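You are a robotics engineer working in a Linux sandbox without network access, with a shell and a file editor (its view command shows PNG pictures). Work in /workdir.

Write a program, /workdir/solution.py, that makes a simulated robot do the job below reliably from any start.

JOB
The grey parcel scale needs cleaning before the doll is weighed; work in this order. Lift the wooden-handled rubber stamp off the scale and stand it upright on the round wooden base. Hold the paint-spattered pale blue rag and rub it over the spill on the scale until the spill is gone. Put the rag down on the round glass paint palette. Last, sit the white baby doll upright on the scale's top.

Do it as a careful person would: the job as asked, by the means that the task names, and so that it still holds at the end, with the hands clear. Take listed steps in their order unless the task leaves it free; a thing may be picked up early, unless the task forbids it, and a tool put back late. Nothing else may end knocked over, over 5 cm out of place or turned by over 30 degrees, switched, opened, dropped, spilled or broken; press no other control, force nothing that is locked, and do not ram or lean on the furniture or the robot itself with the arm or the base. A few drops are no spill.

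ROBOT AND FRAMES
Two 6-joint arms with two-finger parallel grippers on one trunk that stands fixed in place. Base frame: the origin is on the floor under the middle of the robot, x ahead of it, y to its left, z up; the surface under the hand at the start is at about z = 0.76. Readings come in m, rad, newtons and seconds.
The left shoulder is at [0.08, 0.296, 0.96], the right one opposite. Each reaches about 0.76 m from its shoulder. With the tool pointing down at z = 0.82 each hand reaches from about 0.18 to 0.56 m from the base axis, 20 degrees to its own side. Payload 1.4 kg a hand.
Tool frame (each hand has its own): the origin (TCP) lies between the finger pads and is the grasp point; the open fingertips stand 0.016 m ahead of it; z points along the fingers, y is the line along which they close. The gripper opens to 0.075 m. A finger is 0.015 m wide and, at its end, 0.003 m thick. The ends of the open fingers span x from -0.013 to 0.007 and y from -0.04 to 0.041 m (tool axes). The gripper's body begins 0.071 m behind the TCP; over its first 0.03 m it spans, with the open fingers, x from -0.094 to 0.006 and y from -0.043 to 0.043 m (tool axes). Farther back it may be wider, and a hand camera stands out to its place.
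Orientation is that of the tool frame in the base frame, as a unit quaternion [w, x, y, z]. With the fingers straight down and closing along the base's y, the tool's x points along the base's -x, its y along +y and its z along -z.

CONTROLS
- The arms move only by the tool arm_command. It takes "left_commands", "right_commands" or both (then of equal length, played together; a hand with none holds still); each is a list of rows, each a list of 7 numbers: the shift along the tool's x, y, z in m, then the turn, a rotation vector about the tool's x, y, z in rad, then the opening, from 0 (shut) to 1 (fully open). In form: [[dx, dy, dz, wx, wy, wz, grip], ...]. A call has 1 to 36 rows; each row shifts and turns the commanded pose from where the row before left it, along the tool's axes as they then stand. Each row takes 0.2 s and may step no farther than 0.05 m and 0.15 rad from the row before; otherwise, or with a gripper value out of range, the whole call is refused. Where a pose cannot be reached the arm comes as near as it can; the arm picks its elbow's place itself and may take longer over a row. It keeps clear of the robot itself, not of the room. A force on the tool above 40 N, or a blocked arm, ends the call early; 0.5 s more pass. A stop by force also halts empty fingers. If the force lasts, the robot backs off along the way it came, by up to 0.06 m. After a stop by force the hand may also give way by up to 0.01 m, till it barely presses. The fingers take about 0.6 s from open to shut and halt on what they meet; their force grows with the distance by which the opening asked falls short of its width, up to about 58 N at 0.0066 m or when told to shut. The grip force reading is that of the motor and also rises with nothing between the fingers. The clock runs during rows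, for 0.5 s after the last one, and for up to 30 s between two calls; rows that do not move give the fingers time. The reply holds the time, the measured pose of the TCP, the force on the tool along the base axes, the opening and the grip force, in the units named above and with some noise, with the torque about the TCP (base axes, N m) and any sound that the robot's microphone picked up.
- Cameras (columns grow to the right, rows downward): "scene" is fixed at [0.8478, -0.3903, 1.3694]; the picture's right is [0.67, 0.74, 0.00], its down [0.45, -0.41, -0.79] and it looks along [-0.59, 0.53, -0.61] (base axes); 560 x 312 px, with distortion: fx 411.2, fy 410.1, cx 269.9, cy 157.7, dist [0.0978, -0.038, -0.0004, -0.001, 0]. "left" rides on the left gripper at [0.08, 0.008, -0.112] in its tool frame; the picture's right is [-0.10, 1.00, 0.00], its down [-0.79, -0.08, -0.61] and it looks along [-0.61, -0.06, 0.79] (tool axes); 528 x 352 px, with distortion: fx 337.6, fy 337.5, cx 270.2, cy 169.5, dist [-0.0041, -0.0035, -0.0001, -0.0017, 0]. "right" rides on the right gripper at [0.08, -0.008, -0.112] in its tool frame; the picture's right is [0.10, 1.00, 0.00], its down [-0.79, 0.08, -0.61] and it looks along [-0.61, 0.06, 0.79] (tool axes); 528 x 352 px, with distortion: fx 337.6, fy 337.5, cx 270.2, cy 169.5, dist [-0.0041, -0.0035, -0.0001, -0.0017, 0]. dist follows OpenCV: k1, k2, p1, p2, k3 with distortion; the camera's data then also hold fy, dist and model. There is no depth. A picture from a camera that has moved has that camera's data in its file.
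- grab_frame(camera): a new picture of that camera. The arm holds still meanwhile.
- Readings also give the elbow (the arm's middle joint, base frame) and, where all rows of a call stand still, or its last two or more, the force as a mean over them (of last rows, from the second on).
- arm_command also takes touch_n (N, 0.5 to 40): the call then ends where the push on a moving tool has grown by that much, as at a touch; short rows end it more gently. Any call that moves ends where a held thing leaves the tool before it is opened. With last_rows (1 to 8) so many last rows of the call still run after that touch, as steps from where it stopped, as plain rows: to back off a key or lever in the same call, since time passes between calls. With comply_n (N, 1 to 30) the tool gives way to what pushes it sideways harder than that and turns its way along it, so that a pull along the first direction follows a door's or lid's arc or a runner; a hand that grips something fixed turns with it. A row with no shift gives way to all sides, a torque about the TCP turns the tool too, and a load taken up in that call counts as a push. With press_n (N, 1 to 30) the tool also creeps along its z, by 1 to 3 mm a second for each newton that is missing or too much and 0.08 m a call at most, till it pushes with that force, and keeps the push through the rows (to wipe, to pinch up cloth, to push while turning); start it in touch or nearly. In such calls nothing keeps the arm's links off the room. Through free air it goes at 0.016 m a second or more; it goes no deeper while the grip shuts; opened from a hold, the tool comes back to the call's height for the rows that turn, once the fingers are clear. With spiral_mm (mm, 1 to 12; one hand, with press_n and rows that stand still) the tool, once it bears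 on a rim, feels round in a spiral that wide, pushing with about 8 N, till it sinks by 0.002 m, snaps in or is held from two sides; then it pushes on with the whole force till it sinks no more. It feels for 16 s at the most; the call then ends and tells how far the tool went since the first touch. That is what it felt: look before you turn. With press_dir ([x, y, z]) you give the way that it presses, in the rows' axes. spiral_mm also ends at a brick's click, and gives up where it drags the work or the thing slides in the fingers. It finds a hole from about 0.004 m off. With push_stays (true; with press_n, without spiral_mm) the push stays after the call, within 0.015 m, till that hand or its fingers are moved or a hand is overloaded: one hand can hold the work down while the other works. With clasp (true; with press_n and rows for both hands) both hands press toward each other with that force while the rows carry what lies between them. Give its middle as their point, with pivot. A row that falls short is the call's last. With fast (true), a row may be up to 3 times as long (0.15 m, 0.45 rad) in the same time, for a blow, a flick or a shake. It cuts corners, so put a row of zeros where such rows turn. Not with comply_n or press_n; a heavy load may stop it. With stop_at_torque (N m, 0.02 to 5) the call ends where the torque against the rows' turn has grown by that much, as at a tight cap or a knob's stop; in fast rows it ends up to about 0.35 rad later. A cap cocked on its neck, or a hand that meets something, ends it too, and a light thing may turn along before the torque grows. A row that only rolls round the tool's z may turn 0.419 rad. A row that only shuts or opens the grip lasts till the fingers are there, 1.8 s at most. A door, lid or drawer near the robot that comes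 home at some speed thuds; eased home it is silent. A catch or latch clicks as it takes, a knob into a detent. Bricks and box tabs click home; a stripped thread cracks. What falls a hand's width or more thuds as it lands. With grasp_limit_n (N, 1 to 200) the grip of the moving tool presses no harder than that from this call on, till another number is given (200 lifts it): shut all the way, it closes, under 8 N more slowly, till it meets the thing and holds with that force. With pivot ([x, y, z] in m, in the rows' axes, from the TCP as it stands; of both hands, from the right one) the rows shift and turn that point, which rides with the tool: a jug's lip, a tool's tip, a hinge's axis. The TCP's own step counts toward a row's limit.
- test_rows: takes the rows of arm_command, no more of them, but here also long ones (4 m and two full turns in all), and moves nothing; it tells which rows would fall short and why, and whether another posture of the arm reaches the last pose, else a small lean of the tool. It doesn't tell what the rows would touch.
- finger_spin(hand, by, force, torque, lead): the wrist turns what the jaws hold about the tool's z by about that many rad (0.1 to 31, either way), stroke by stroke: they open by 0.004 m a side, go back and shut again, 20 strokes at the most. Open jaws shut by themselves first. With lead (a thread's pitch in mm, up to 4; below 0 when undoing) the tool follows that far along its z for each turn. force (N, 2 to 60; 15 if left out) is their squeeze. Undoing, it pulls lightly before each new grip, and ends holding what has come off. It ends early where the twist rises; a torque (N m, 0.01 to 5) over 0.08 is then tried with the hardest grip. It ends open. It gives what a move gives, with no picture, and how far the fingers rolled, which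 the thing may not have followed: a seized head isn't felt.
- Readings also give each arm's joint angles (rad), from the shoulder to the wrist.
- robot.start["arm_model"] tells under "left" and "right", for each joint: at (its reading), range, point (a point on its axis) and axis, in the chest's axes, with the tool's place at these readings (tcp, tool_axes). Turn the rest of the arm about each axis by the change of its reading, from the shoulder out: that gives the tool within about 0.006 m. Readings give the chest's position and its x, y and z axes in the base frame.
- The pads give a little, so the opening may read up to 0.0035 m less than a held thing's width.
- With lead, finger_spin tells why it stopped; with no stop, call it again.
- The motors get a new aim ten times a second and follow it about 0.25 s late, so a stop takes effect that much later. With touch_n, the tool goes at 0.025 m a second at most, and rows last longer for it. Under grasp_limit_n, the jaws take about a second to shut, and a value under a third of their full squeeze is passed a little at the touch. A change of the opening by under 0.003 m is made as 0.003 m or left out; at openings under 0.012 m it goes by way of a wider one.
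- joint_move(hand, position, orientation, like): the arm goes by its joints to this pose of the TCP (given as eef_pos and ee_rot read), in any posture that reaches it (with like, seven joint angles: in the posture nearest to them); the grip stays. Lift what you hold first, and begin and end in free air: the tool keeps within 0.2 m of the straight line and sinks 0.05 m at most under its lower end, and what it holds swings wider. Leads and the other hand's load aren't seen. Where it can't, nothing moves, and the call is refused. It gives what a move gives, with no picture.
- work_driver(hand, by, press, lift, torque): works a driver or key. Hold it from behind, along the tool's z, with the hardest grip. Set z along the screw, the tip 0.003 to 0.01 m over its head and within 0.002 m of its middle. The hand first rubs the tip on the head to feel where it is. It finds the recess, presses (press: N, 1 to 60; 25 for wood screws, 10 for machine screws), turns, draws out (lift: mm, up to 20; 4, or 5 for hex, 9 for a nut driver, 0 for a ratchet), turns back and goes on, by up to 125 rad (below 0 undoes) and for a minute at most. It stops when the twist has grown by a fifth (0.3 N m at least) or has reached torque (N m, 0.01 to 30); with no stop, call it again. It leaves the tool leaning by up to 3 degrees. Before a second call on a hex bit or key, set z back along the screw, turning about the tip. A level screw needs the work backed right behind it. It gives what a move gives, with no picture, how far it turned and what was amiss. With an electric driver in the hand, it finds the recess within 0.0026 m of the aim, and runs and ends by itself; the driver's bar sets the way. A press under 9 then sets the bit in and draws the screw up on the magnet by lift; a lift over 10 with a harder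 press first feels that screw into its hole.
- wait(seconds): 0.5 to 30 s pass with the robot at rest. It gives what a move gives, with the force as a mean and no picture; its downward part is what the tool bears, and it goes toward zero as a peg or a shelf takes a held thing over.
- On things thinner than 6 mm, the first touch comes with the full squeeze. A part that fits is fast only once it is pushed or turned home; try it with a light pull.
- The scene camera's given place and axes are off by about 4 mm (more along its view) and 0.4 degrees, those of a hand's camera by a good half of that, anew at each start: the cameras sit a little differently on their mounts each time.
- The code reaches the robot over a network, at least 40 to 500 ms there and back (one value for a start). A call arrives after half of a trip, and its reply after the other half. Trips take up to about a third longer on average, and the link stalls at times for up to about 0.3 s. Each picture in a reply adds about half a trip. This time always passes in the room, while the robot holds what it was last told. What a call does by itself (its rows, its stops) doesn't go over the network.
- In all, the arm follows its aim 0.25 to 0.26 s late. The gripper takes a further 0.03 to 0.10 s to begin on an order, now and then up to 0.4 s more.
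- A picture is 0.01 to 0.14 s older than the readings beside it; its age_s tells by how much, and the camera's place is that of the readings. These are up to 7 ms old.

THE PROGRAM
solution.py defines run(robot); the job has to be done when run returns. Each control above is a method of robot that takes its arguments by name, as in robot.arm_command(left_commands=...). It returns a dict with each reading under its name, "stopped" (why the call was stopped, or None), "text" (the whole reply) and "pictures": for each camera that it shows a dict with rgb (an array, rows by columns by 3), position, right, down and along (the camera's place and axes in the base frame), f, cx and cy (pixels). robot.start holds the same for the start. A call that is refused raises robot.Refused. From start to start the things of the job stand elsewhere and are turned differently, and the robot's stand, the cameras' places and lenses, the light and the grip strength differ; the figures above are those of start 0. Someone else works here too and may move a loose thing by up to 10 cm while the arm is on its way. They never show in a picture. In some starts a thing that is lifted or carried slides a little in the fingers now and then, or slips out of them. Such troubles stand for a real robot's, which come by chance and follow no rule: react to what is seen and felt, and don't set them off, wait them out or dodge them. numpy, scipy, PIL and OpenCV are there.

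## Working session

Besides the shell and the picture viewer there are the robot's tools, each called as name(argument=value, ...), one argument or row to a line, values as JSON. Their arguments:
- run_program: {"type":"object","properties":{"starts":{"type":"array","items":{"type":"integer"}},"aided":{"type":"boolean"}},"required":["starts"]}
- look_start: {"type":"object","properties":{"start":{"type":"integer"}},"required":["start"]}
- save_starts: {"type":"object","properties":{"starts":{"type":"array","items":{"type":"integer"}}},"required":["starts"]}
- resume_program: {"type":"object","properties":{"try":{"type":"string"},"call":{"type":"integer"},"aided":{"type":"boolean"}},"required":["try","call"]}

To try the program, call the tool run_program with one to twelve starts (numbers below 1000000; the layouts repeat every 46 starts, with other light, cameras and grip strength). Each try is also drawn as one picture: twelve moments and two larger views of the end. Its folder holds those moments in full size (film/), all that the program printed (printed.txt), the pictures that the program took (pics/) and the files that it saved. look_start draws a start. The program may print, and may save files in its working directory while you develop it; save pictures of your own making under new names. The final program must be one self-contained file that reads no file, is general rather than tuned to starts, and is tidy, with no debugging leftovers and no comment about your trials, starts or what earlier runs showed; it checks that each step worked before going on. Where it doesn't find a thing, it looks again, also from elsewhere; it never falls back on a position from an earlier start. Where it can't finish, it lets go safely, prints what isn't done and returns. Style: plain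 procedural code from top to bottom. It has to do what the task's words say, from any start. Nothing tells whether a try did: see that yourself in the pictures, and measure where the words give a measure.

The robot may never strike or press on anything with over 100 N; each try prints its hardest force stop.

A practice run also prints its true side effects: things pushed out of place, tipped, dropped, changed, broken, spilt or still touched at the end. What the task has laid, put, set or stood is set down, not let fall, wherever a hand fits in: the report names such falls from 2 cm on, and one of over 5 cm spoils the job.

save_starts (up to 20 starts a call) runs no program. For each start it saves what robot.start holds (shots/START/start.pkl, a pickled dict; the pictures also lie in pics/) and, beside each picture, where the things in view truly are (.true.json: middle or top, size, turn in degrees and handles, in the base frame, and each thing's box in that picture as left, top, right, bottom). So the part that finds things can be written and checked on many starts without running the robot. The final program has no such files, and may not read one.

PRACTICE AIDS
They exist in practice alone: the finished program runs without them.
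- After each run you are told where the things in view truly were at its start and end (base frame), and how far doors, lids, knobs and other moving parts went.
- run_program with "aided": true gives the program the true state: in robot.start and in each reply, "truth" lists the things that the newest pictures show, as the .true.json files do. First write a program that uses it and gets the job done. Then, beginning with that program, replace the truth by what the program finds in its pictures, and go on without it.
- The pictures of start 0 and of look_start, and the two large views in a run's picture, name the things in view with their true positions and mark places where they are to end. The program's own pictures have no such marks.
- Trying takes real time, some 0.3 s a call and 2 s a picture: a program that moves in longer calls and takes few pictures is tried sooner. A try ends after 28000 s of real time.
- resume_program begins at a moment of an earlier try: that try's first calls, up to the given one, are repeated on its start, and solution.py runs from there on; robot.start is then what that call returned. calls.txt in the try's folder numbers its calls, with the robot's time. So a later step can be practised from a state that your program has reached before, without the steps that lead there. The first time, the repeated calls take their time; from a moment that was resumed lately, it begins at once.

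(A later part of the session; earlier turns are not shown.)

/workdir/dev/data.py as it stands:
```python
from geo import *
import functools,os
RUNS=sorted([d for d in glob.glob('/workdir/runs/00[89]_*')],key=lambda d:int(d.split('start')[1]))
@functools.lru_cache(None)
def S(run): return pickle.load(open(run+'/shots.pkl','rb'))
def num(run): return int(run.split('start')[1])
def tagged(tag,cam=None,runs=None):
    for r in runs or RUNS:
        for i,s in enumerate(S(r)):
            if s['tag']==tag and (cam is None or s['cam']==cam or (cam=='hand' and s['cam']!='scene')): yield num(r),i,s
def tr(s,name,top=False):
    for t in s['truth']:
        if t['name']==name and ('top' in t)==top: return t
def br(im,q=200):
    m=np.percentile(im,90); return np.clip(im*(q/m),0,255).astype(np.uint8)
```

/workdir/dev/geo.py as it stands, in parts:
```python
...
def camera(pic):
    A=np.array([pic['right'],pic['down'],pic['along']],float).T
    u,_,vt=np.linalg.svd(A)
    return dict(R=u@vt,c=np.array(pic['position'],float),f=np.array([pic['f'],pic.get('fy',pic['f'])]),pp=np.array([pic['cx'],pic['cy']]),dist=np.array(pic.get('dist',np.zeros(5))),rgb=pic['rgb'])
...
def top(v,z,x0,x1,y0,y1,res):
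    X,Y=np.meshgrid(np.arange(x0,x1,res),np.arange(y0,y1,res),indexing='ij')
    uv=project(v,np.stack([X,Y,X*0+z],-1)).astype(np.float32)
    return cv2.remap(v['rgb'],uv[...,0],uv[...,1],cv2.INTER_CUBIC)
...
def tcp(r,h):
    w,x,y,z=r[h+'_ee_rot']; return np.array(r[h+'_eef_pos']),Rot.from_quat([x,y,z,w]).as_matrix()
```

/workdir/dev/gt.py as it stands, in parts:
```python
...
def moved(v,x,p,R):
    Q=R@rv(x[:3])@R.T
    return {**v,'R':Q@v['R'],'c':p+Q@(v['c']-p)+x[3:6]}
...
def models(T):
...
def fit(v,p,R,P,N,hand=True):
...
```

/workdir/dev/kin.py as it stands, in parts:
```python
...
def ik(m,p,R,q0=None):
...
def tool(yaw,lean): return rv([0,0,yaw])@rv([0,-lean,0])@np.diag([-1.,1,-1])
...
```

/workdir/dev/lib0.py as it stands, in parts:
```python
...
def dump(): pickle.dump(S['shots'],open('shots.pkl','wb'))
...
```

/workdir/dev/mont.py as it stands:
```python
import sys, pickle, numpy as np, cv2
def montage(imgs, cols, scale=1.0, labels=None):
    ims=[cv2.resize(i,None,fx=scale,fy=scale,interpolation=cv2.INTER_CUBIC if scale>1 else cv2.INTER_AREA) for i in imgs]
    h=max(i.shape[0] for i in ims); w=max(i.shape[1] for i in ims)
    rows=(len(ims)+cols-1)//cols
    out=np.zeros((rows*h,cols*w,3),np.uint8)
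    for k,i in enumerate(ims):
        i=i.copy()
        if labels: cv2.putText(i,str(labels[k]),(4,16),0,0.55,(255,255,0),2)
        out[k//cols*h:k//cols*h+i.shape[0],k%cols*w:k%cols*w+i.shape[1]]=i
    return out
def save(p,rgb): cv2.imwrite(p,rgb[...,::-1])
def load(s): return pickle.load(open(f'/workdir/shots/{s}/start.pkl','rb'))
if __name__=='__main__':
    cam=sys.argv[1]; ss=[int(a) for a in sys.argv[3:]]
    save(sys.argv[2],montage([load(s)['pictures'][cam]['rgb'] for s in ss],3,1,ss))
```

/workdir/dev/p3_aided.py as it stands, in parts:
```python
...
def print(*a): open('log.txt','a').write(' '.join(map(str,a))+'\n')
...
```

View /workdir/dev/m1.png

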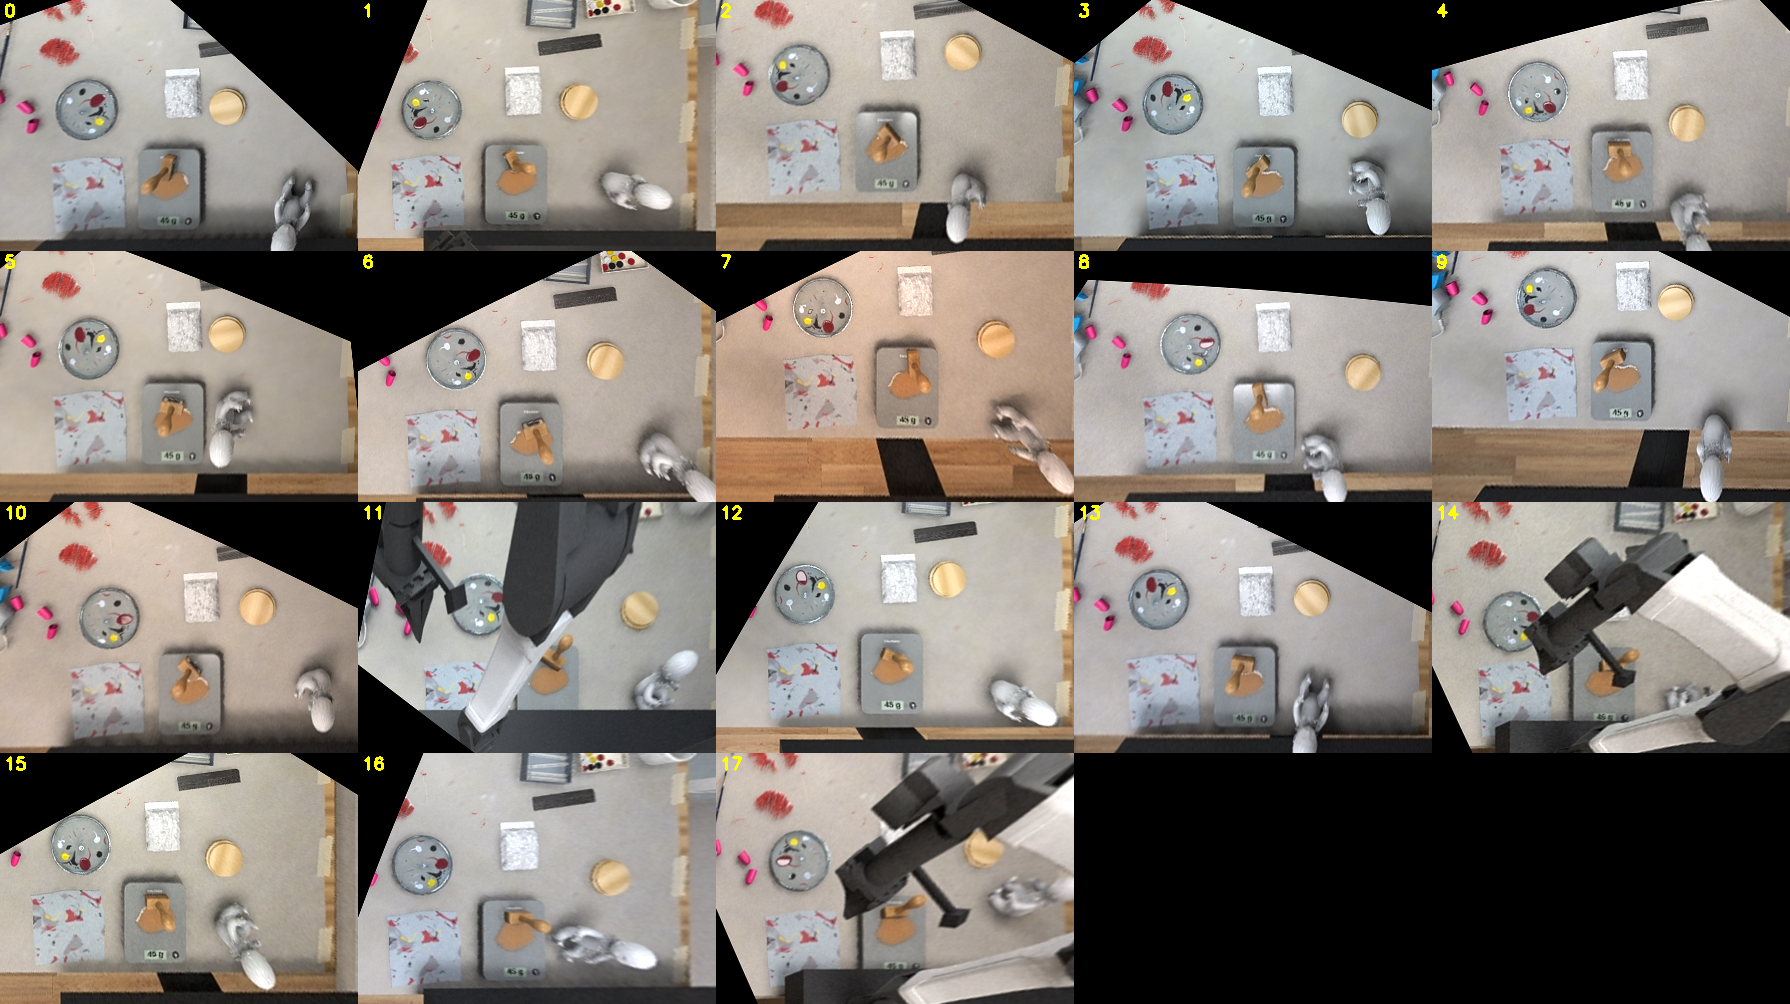

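```bash
cd /workdir/dev; python -c "
from data import *
L=list(tagged('scale','right'))
save('m1.png',montage([br(s['pic']['rgb']) for n,i,s in L],5,0.7,[n for n,i,s in L]))
L=list(tagged('doll far'))
save('m2.png',montage([br(s['pic']['rgb']) for n,i,s in L],5,0.7,[n for n,i,s in L]))
"
```

```text
(no output)
```

View /workdir/dev/m1.png

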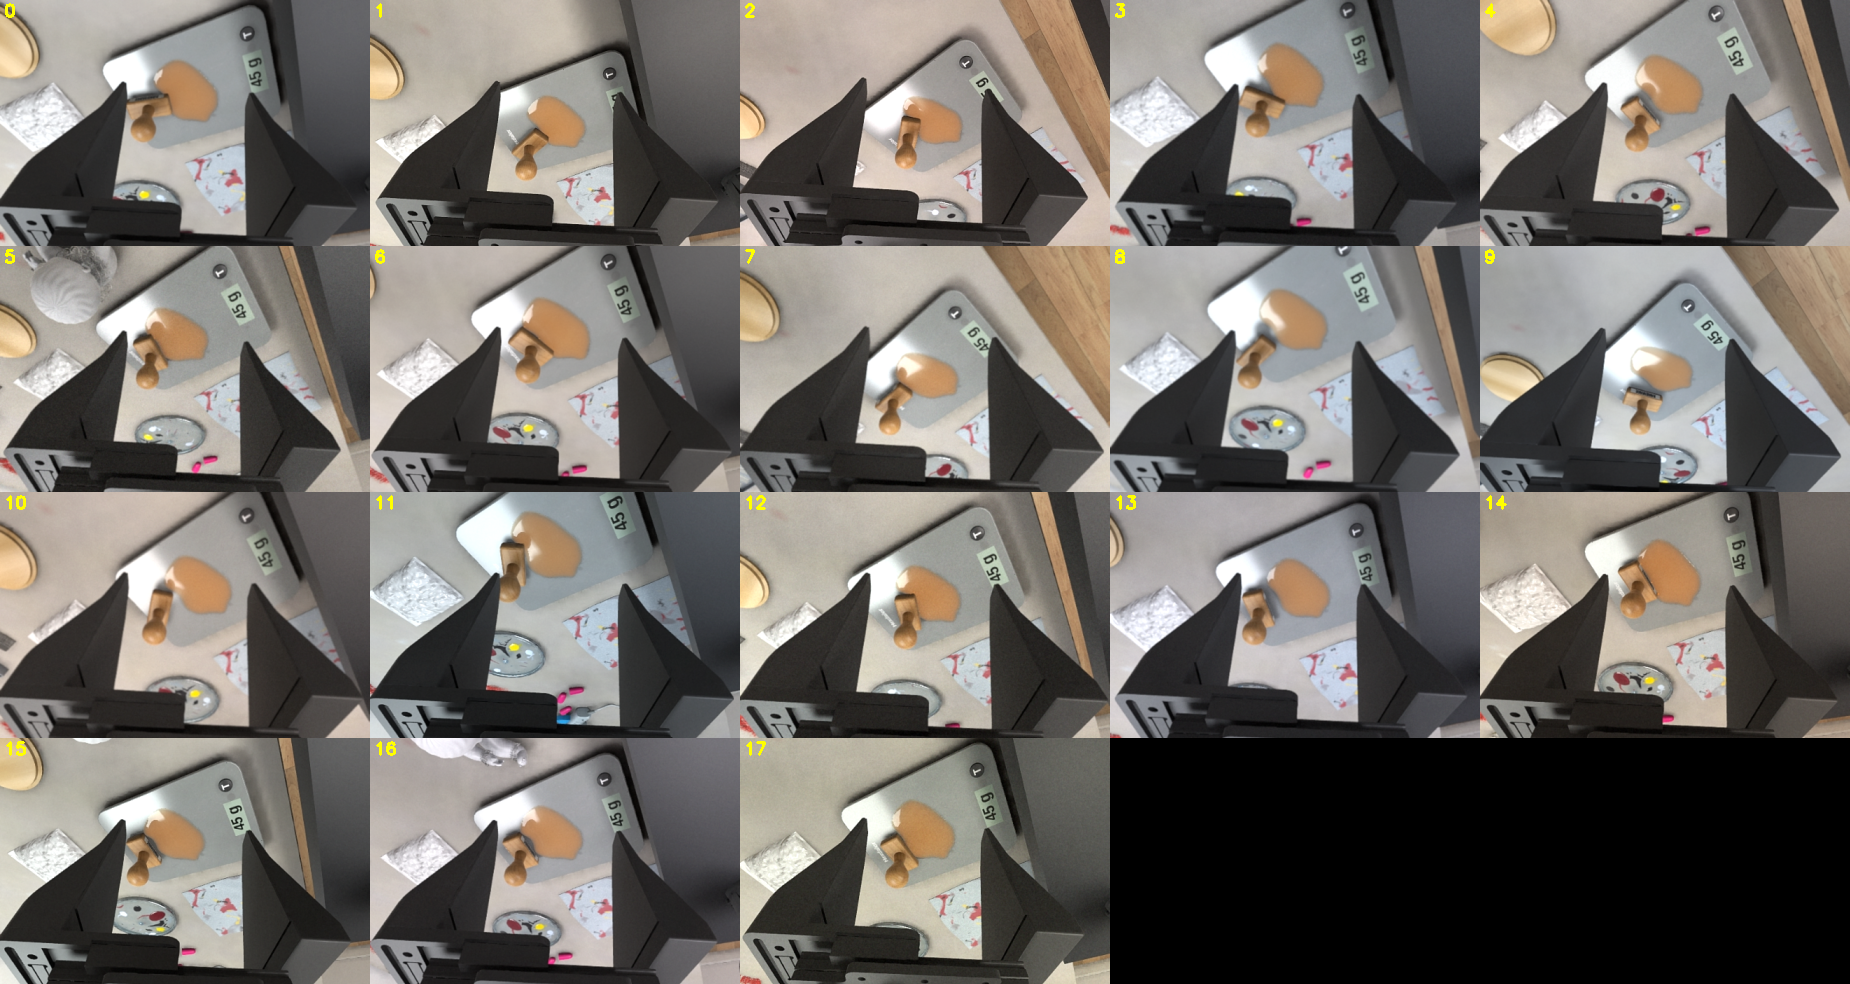

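View /workdir/dev/m2.png

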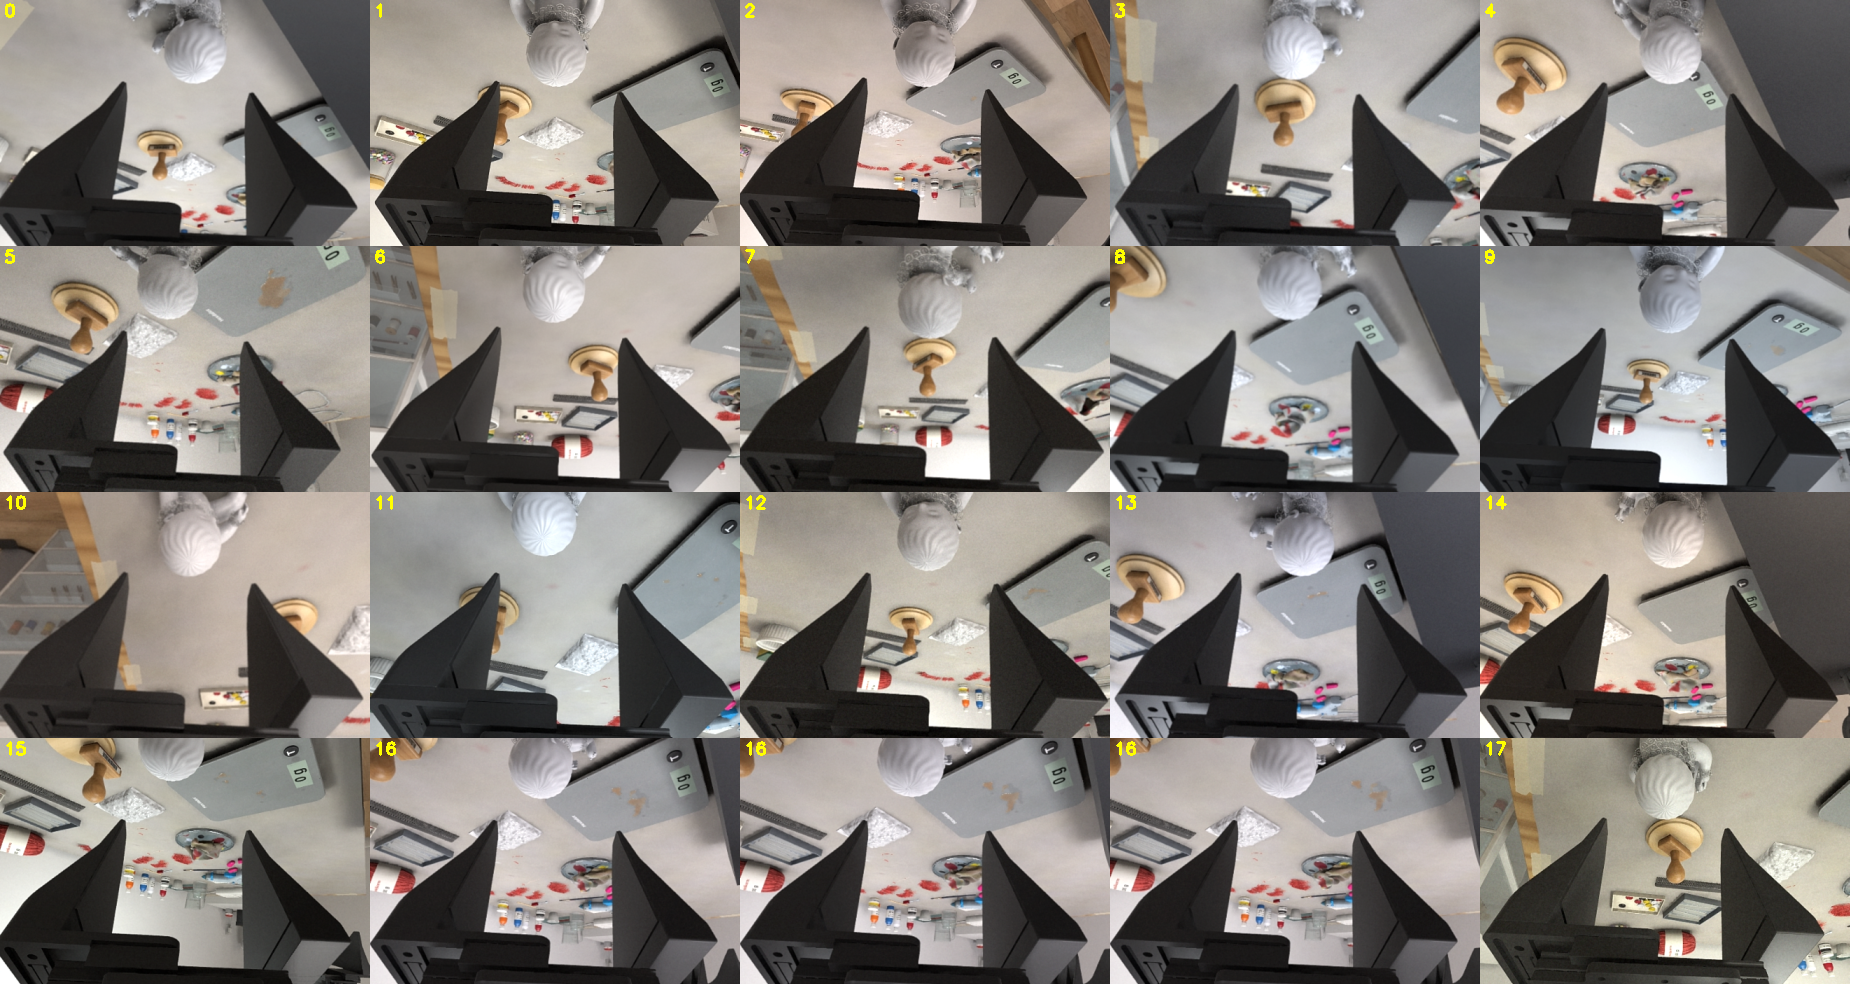

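```bash
cd /workdir/dev; python -c "
from data import *
ims=[];lab=[]
for r in [RUNS[k] for k in (1,7,10,16)]:
  for tag in ('stamp far','stamp near','stamp at','stamp over','stamp left'):
    n,i,s=list(tagged(tag,'hand',[r]))[0]; ims.append(br(s['pic']['rgb'])); lab.append(f'{n} {tag}')
save('m1.png',montage(ims,5,0.7,lab))
ims=[];lab=[]
for r in [RUNS[k] for k in (1,7,10,16)]:
  for tag in ('doll near','doll at','doll over','rag up','over palette'):
    n,i,s=list(tagged(tag,'hand',[r]))[0]; ims.append(br(s['pic']['rgb'])); lab.append(f'{n} {tag}')
save('m2.png',montage(ims,5,0.7,lab))
"
```

```text
(no output)
```

View /workdir/dev/m1.png

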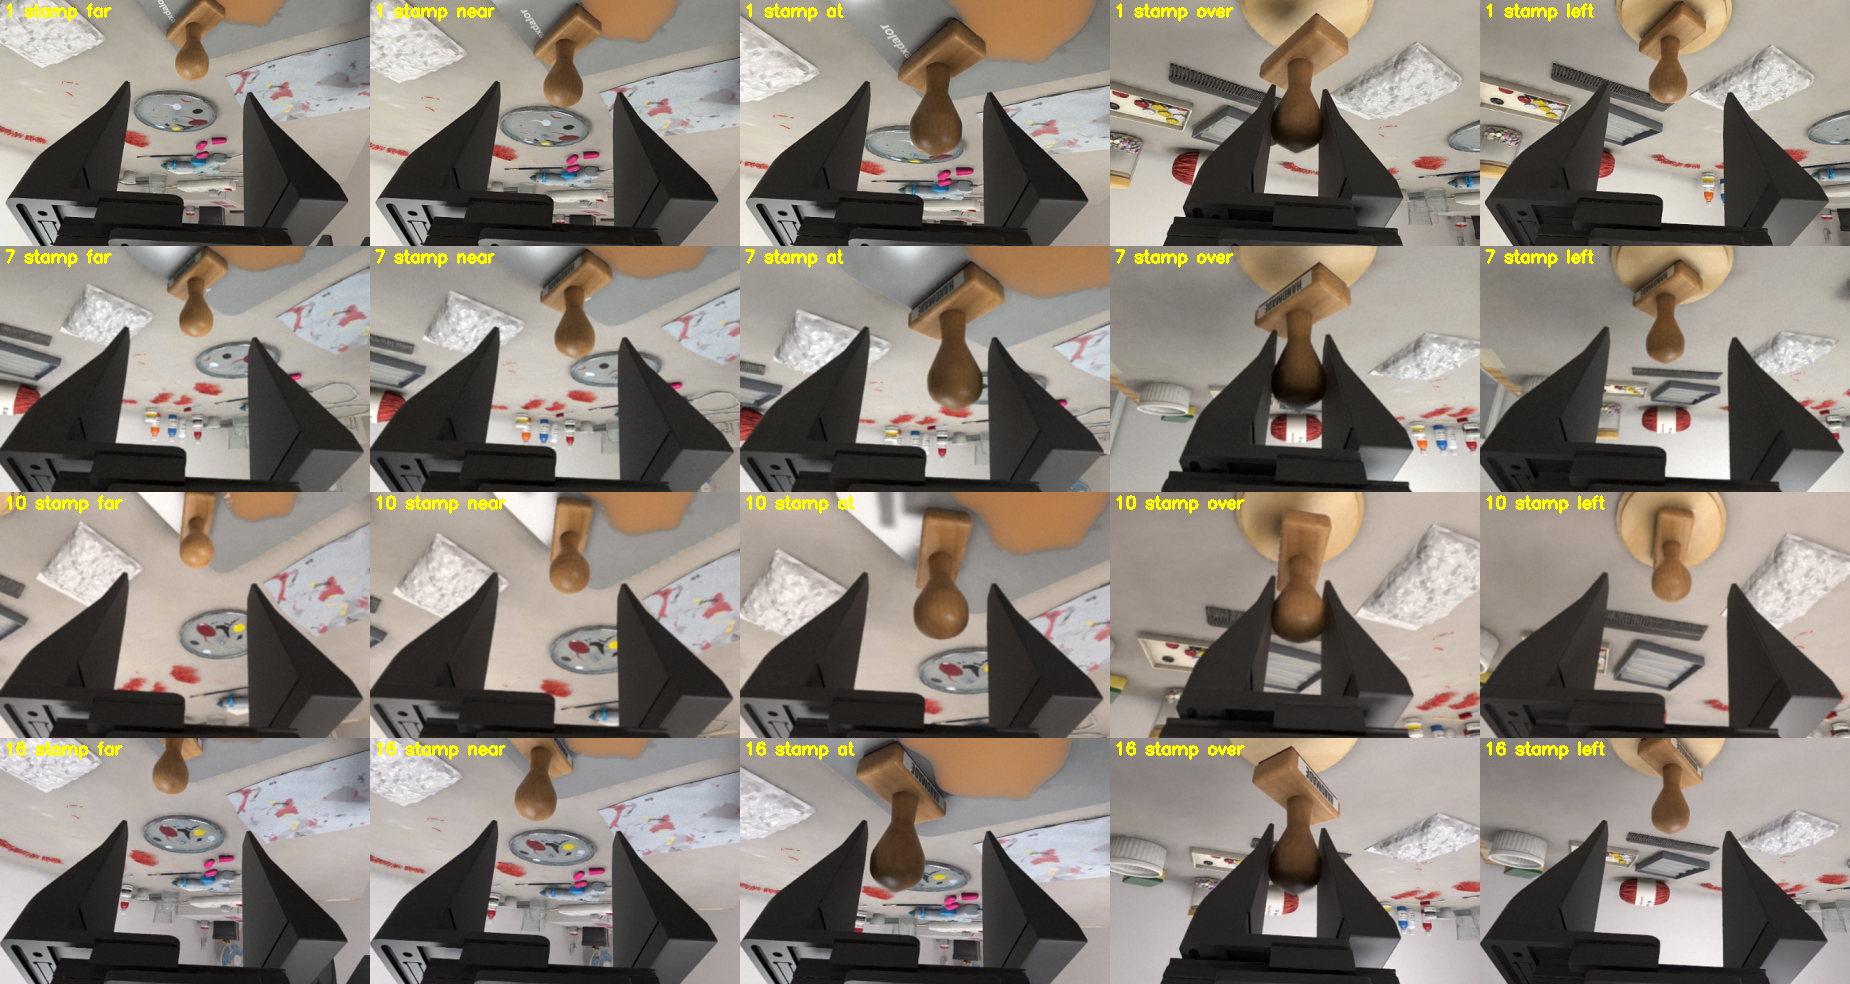

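View /workdir/dev/m2.png

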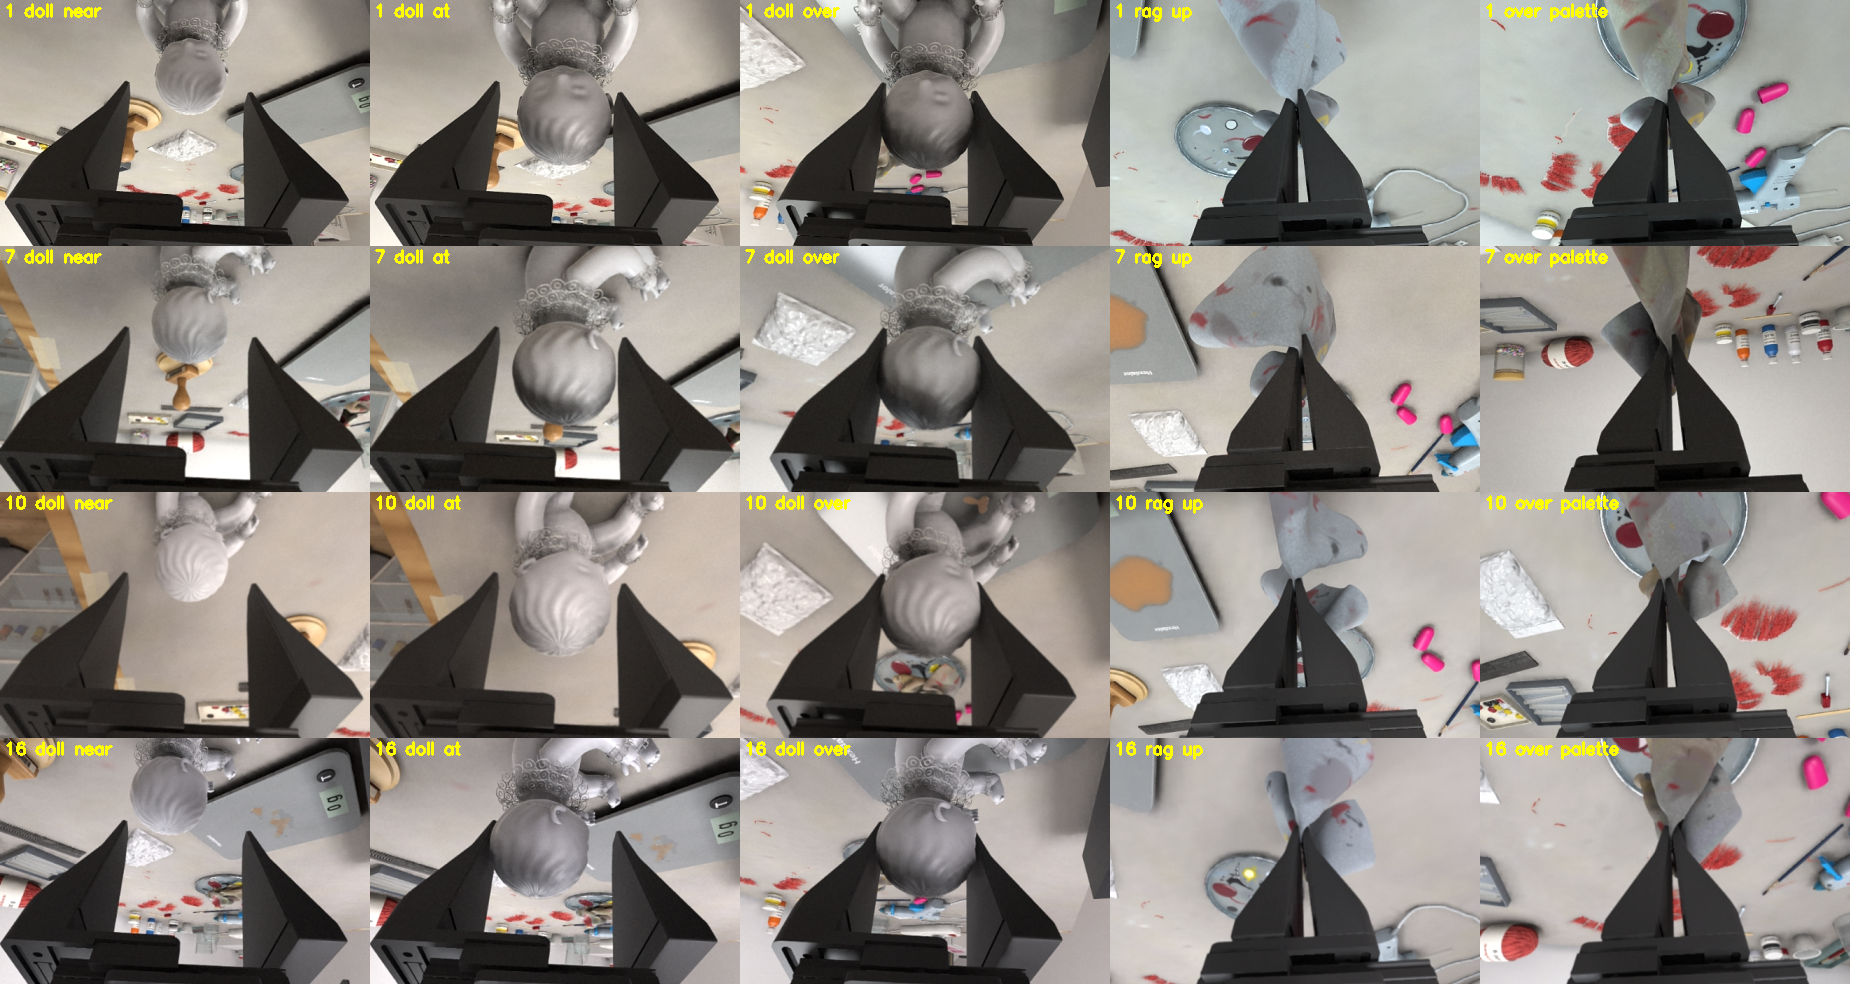

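```bash
cd /workdir/dev; cat > gtall.py <<'E'
from data import *
import gt
G={}
for r in RUNS:
    for i,s in enumerate(S(r)):
        if s['cam']!='scene' and s['tag'] in('scale','base','rag','spill','wiped','rag down','stamp far','doll far'):
            P,N=gt.models(s['truth']); v=camera(s['pic']); p,R=tcp(s['r'],s['cam']); x,n,e,uv=gt.fit(v,p,R,P,N); G[num(r),i]=(x,n,e)
pickle.dump(G,open('gt.pkl','wb'))
E
time python gtall.py; python -c "
from data import *
import gt
G=pickle.load(open('gt.pkl','rb'))
ims=[]
for tag,cam,name,z in (('wiped','right','parcel scale',0.778),('base','right','display base',0.772),('rag','left','paint rag',0.762),('rag down','left','glass lid palette',0.772)):
  for n,i,s in [a for a in tagged(tag,cam) if a[0] in (3,6,13)]:
    v=gt.moved(camera(s['pic']),G[n,i][0],*tcp(s['r'],cam)); c=tr(s,name)['centre']; h=0.125 if 'base' not in name else 0.0625
    im=br(top(v,z,c[0]-h,c[0]+h,c[1]-h,c[1]+h,h/225)).copy()
    for k in range(0,451,45): im[k:k+1,::3]=255; im[::3,k:k+1]=255
    ims.append(im)
save('m1.png',montage(ims,4,1))
"
```

```text
real	0m57.009s
user	0m55.697s
sys	0m1.416s
```

View /workdir/dev/m1.png

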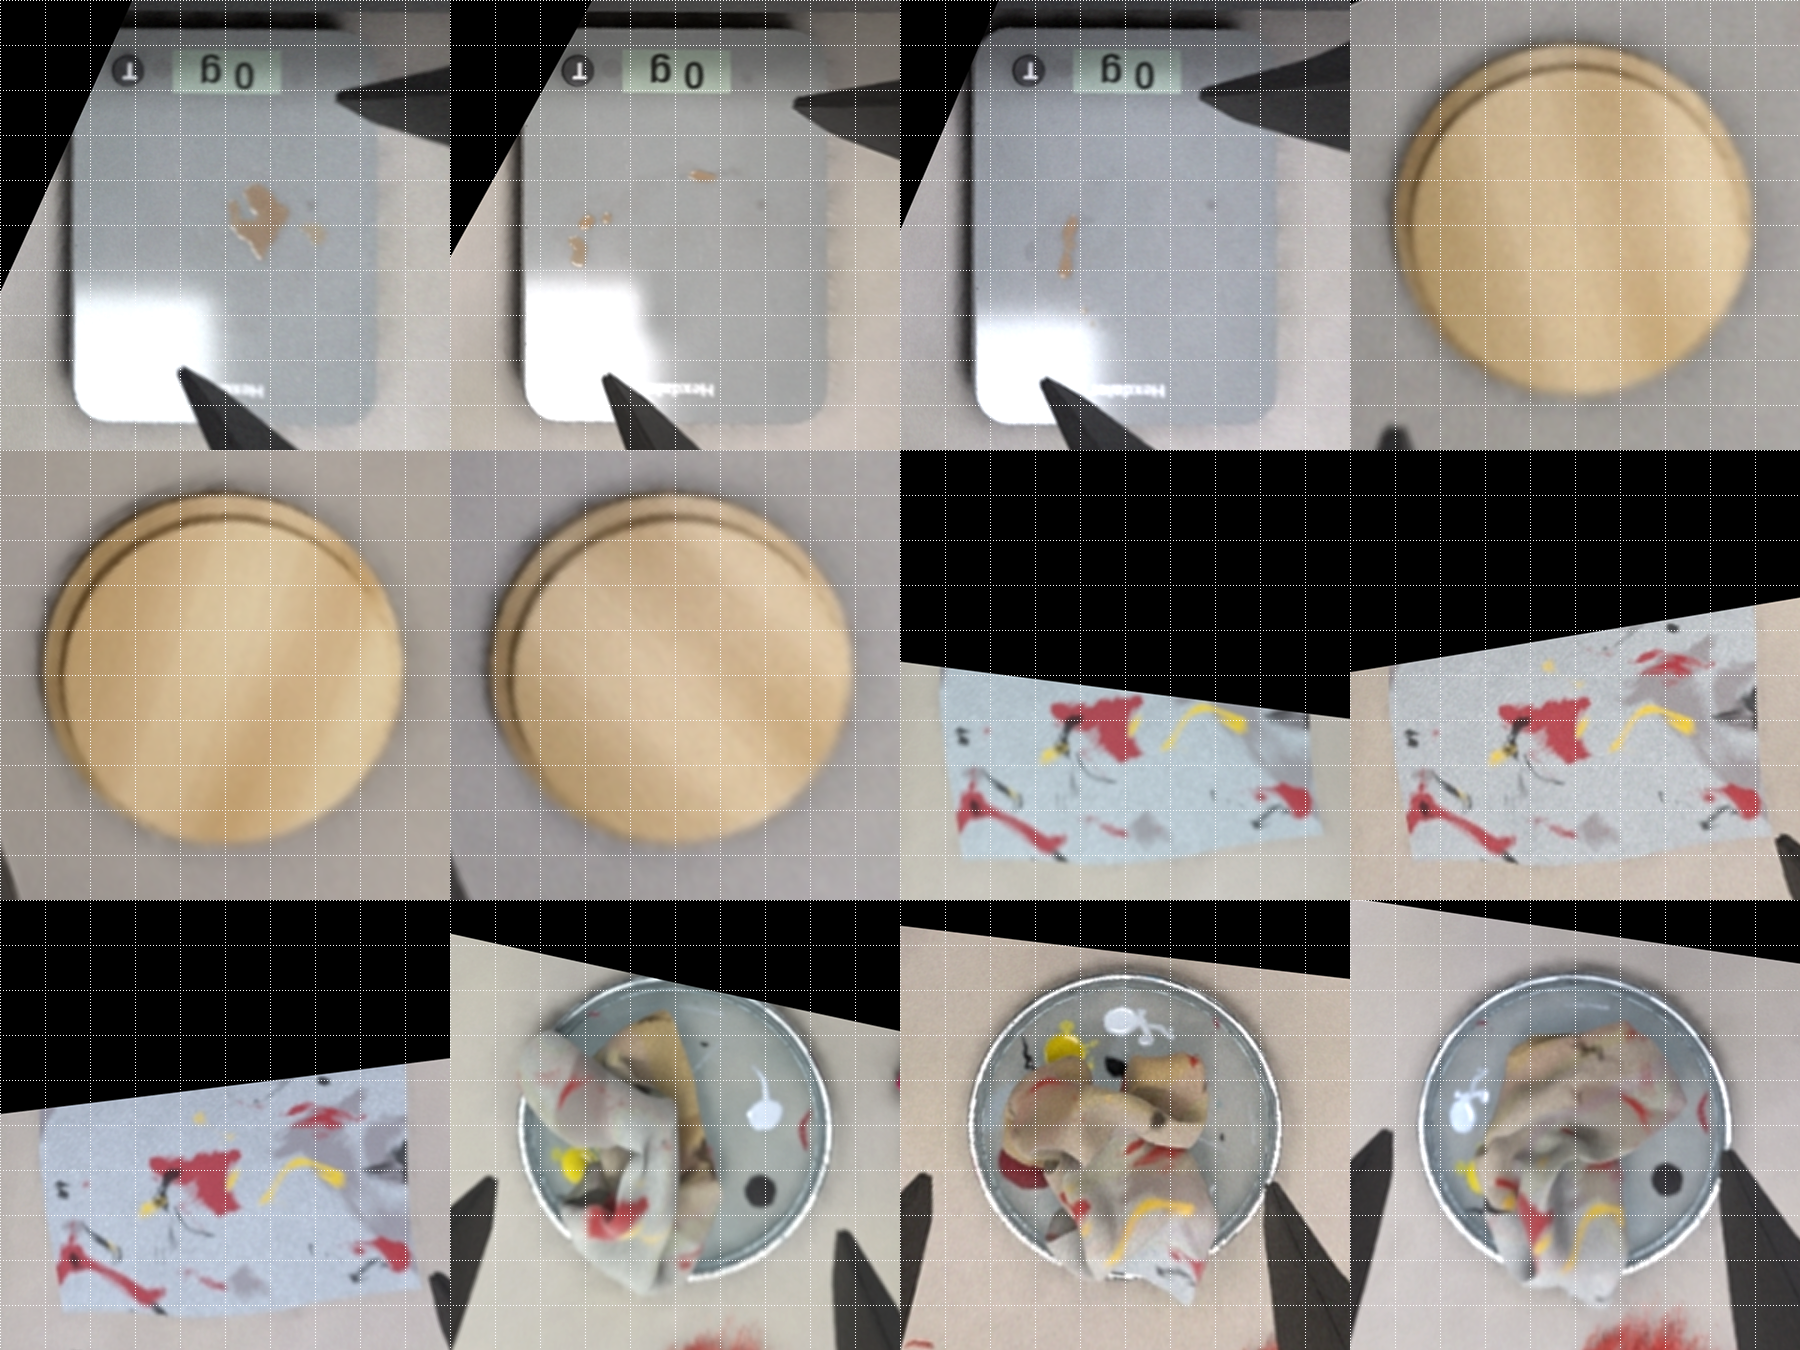

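```bash
cd /workdir/dev; cat kin.py | head -50; python -c "
from mont import *
d=load(0); print(d['arm_model']['left']); print([k for k in d]); print({k:v for k,v in d['pictures']['left'].items() if k!='rgb'})"
```

```text
import numpy as np
from scipy.spatial.transform import Rotation as Rot
from mont import load
def rv(v): return Rot.from_rotvec(v).as_matrix()
def fk(m,q,chest=np.array([0,0,0.96])):
    R=np.eye(3); t=np.zeros(3); pts=[];axs=[]
    for a,p,ax,qq in zip(m['at'],m['point'],m['axis'],q):
        p=np.array(p);ax=np.array(ax)
        pts.append(R@p+t+chest);axs.append(R@ax)
        n=np.linalg.norm(ax)
        if n<.5: continue
        r=rv(ax/n*(qq-a))
        t=t+R@(p-r@p);R=R@r
    return R@np.array(m['tcp'])+t+chest,R@np.array(m['tool_axes']).T,np.array(pts),np.array(axs)
def ik(m,p,R,q0=None):
    q=np.array(m['at'] if q0 is None else q0,float); lo,hi=np.array(m['range']).T
    for i in range(60):
        P,Q,pts,axs=fk(m,q)
        e=np.r_[p-P,0.2*Rot.from_matrix(R@Q.T).as_rotvec()]
        if np.linalg.norm(e)<2e-4: break
        J=np.c_[np.cross(axs,P-pts),0.2*axs].T
        dq=J.T@np.linalg.solve(J@J.T+1e-4*np.eye(6),e)
        q=np.clip(q+dq*min(1,0.4/np.abs(dq).max()),lo,hi)
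    return q,np.linalg.norm(e)
def tool(yaw,lean): return rv([0,0,yaw])@rv([0,-lean,0])@np.diag([-1.,1,-1])
if __name__=='__main__':
    m=load(0)['arm_model']['right']
    for z in (0.775,0.84,0.88,0.95,1.05,1.15):
        for lean in (-30,-20,-10,0,10,20,30,40,50):
            ok=[r for r in np.arange(0.08,0.8,0.01) if ik(m,np.array([0.06+r,-0.3,z]),tool(0,np.radians(lean)))[1]<1e-3]
            print(z,lean,(round(ok[0],2),round(ok[-1],2)) if ok else None,end=' | ')
        print()
{'at': [0.19216, 0.11345, 0.0, 1.59174, 1.43588, 1.56329, 0.19338], 'range': [[-2.58309, 3.01942], [-1.53589, 2.05949], [0.0, 0.0], [0.03491, 3.05433], [-1.53589, 1.53589], [0.03491, 3.10669], [-2.05949, 2.05949]], 'point': [[0.06, 0.3, -0.0409], [0.0796, 0.2962, 0.0], [0.0796, 0.2962, 0.0], [0.1089, 0.2905, 0.2623], [0.3552, 0.2426, 0.289], [0.394, 0.235, 0.215], [0.3552, 0.2423, 0.1797]], 'axis': [[0.0, 0.0, -1.0], [0.1909, 0.9816, 0.0], [0.0, 0.0, 0.0], [0.1909, 0.9816, 0.0], [0.1909, 0.9816, 0.0], [0.9816, -0.1909, 0.0005], [0.0009, 0.0074, 1.0]], 'slides': [False, False, False, False, False, False, False], 'tcp': [0.311, 0.2413, 0.0487], 'tool_axes': [[-1.0, -0.0013, 0.0009], [-0.0013, 1.0, -0.0074], [-0.0009, -0.0074, -1.0]]}
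['stopped', 'text', 'clock', 'left_eef_pos', 'left_ee_rot', 'left_wrist_force', 'left_wrist_torque', 'left_opening', 'left_finger_force', 'left_joint angles', 'left_elbow', 'right_eef_pos', 'right_ee_rot', 'right_wrist_force', 'right_wrist_torque', 'right_opening', 'right_finger_force', 'right_joint angles', 'right_elbow', 'chest position', 'chest axes', 'pictures', 'arm_model']
{'position': array([0.2316, 0.2504, 1.1203]), 'right': array([ 0.0959,  0.9953, -0.0076]), 'down': array([ 0.788 , -0.0712,  0.6116]), 'along': array([ 0.6082, -0.0646, -0.7911]), 'f': 337.6, 'cx': 270.2, 'cy': 169.5, 'fy': 337.5, 'dist': array([-0.0041, -0.0035, -0.0001, -0.0017,  0.    ]), 'model': 'radial', 'age_s': 0.1}
```

```bash
cd /workdir/dev; python -c "
from kin import *
m=load(0)['arm_model']['right']
for z in (0.945,0.99,1.03,1.07,1.12):
    for lean in (-30,-20,-10,0,10,20,30):
        ok=[r for r in np.arange(0.08,0.7,0.015) if ik(m,np.array([0.06+r,-0.3,z]),tool(0,np.radians(lean)))[1]<1e-3]
        print(z,lean,(round(float(ok[0]),2),round(float(ok[-1]),2)) if ok else None,end=' | ')
    print()
"
```

```text
0.945 -30 (0.08, 0.18) | 0.945 -20 (0.08, 0.26) | 0.945 -10 (0.08, 0.35) | 0.945 0 (0.08, 0.41) | 0.945 10 (0.08, 0.47) | 0.945 20 (0.08, 0.52) | 0.945 30 (0.08, 0.56) | 
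0.99 -30 None | 0.99 -20 None | 0.99 -10 (0.11, 0.26) | 0.99 0 (0.08, 0.36) | 0.99 10 (0.08, 0.44) | 0.99 20 (0.08, 0.5) | 0.99 30 (0.08, 0.54) | 
1.03 -30 None | 1.03 -20 None | 1.03 -10 None | 1.03 0 (0.17, 0.28) | 1.03 10 (0.11, 0.4) | 1.03 20 (0.08, 0.47) | 1.03 30 (0.08, 0.52) | 
1.07 -30 None | 1.07 -20 None | 1.07 -10 None | 1.07 0 None | 1.07 10 (0.22, 0.29) | 1.07 20 (0.12, 0.41) | 1.07 30 (0.1, 0.48) | 
1.12 -30 None | 1.12 -20 None | 1.12 -10 None | 1.12 0 None | 1.12 10 None | 1.12 20 None | 1.12 30 (0.15, 0.42) | 
```

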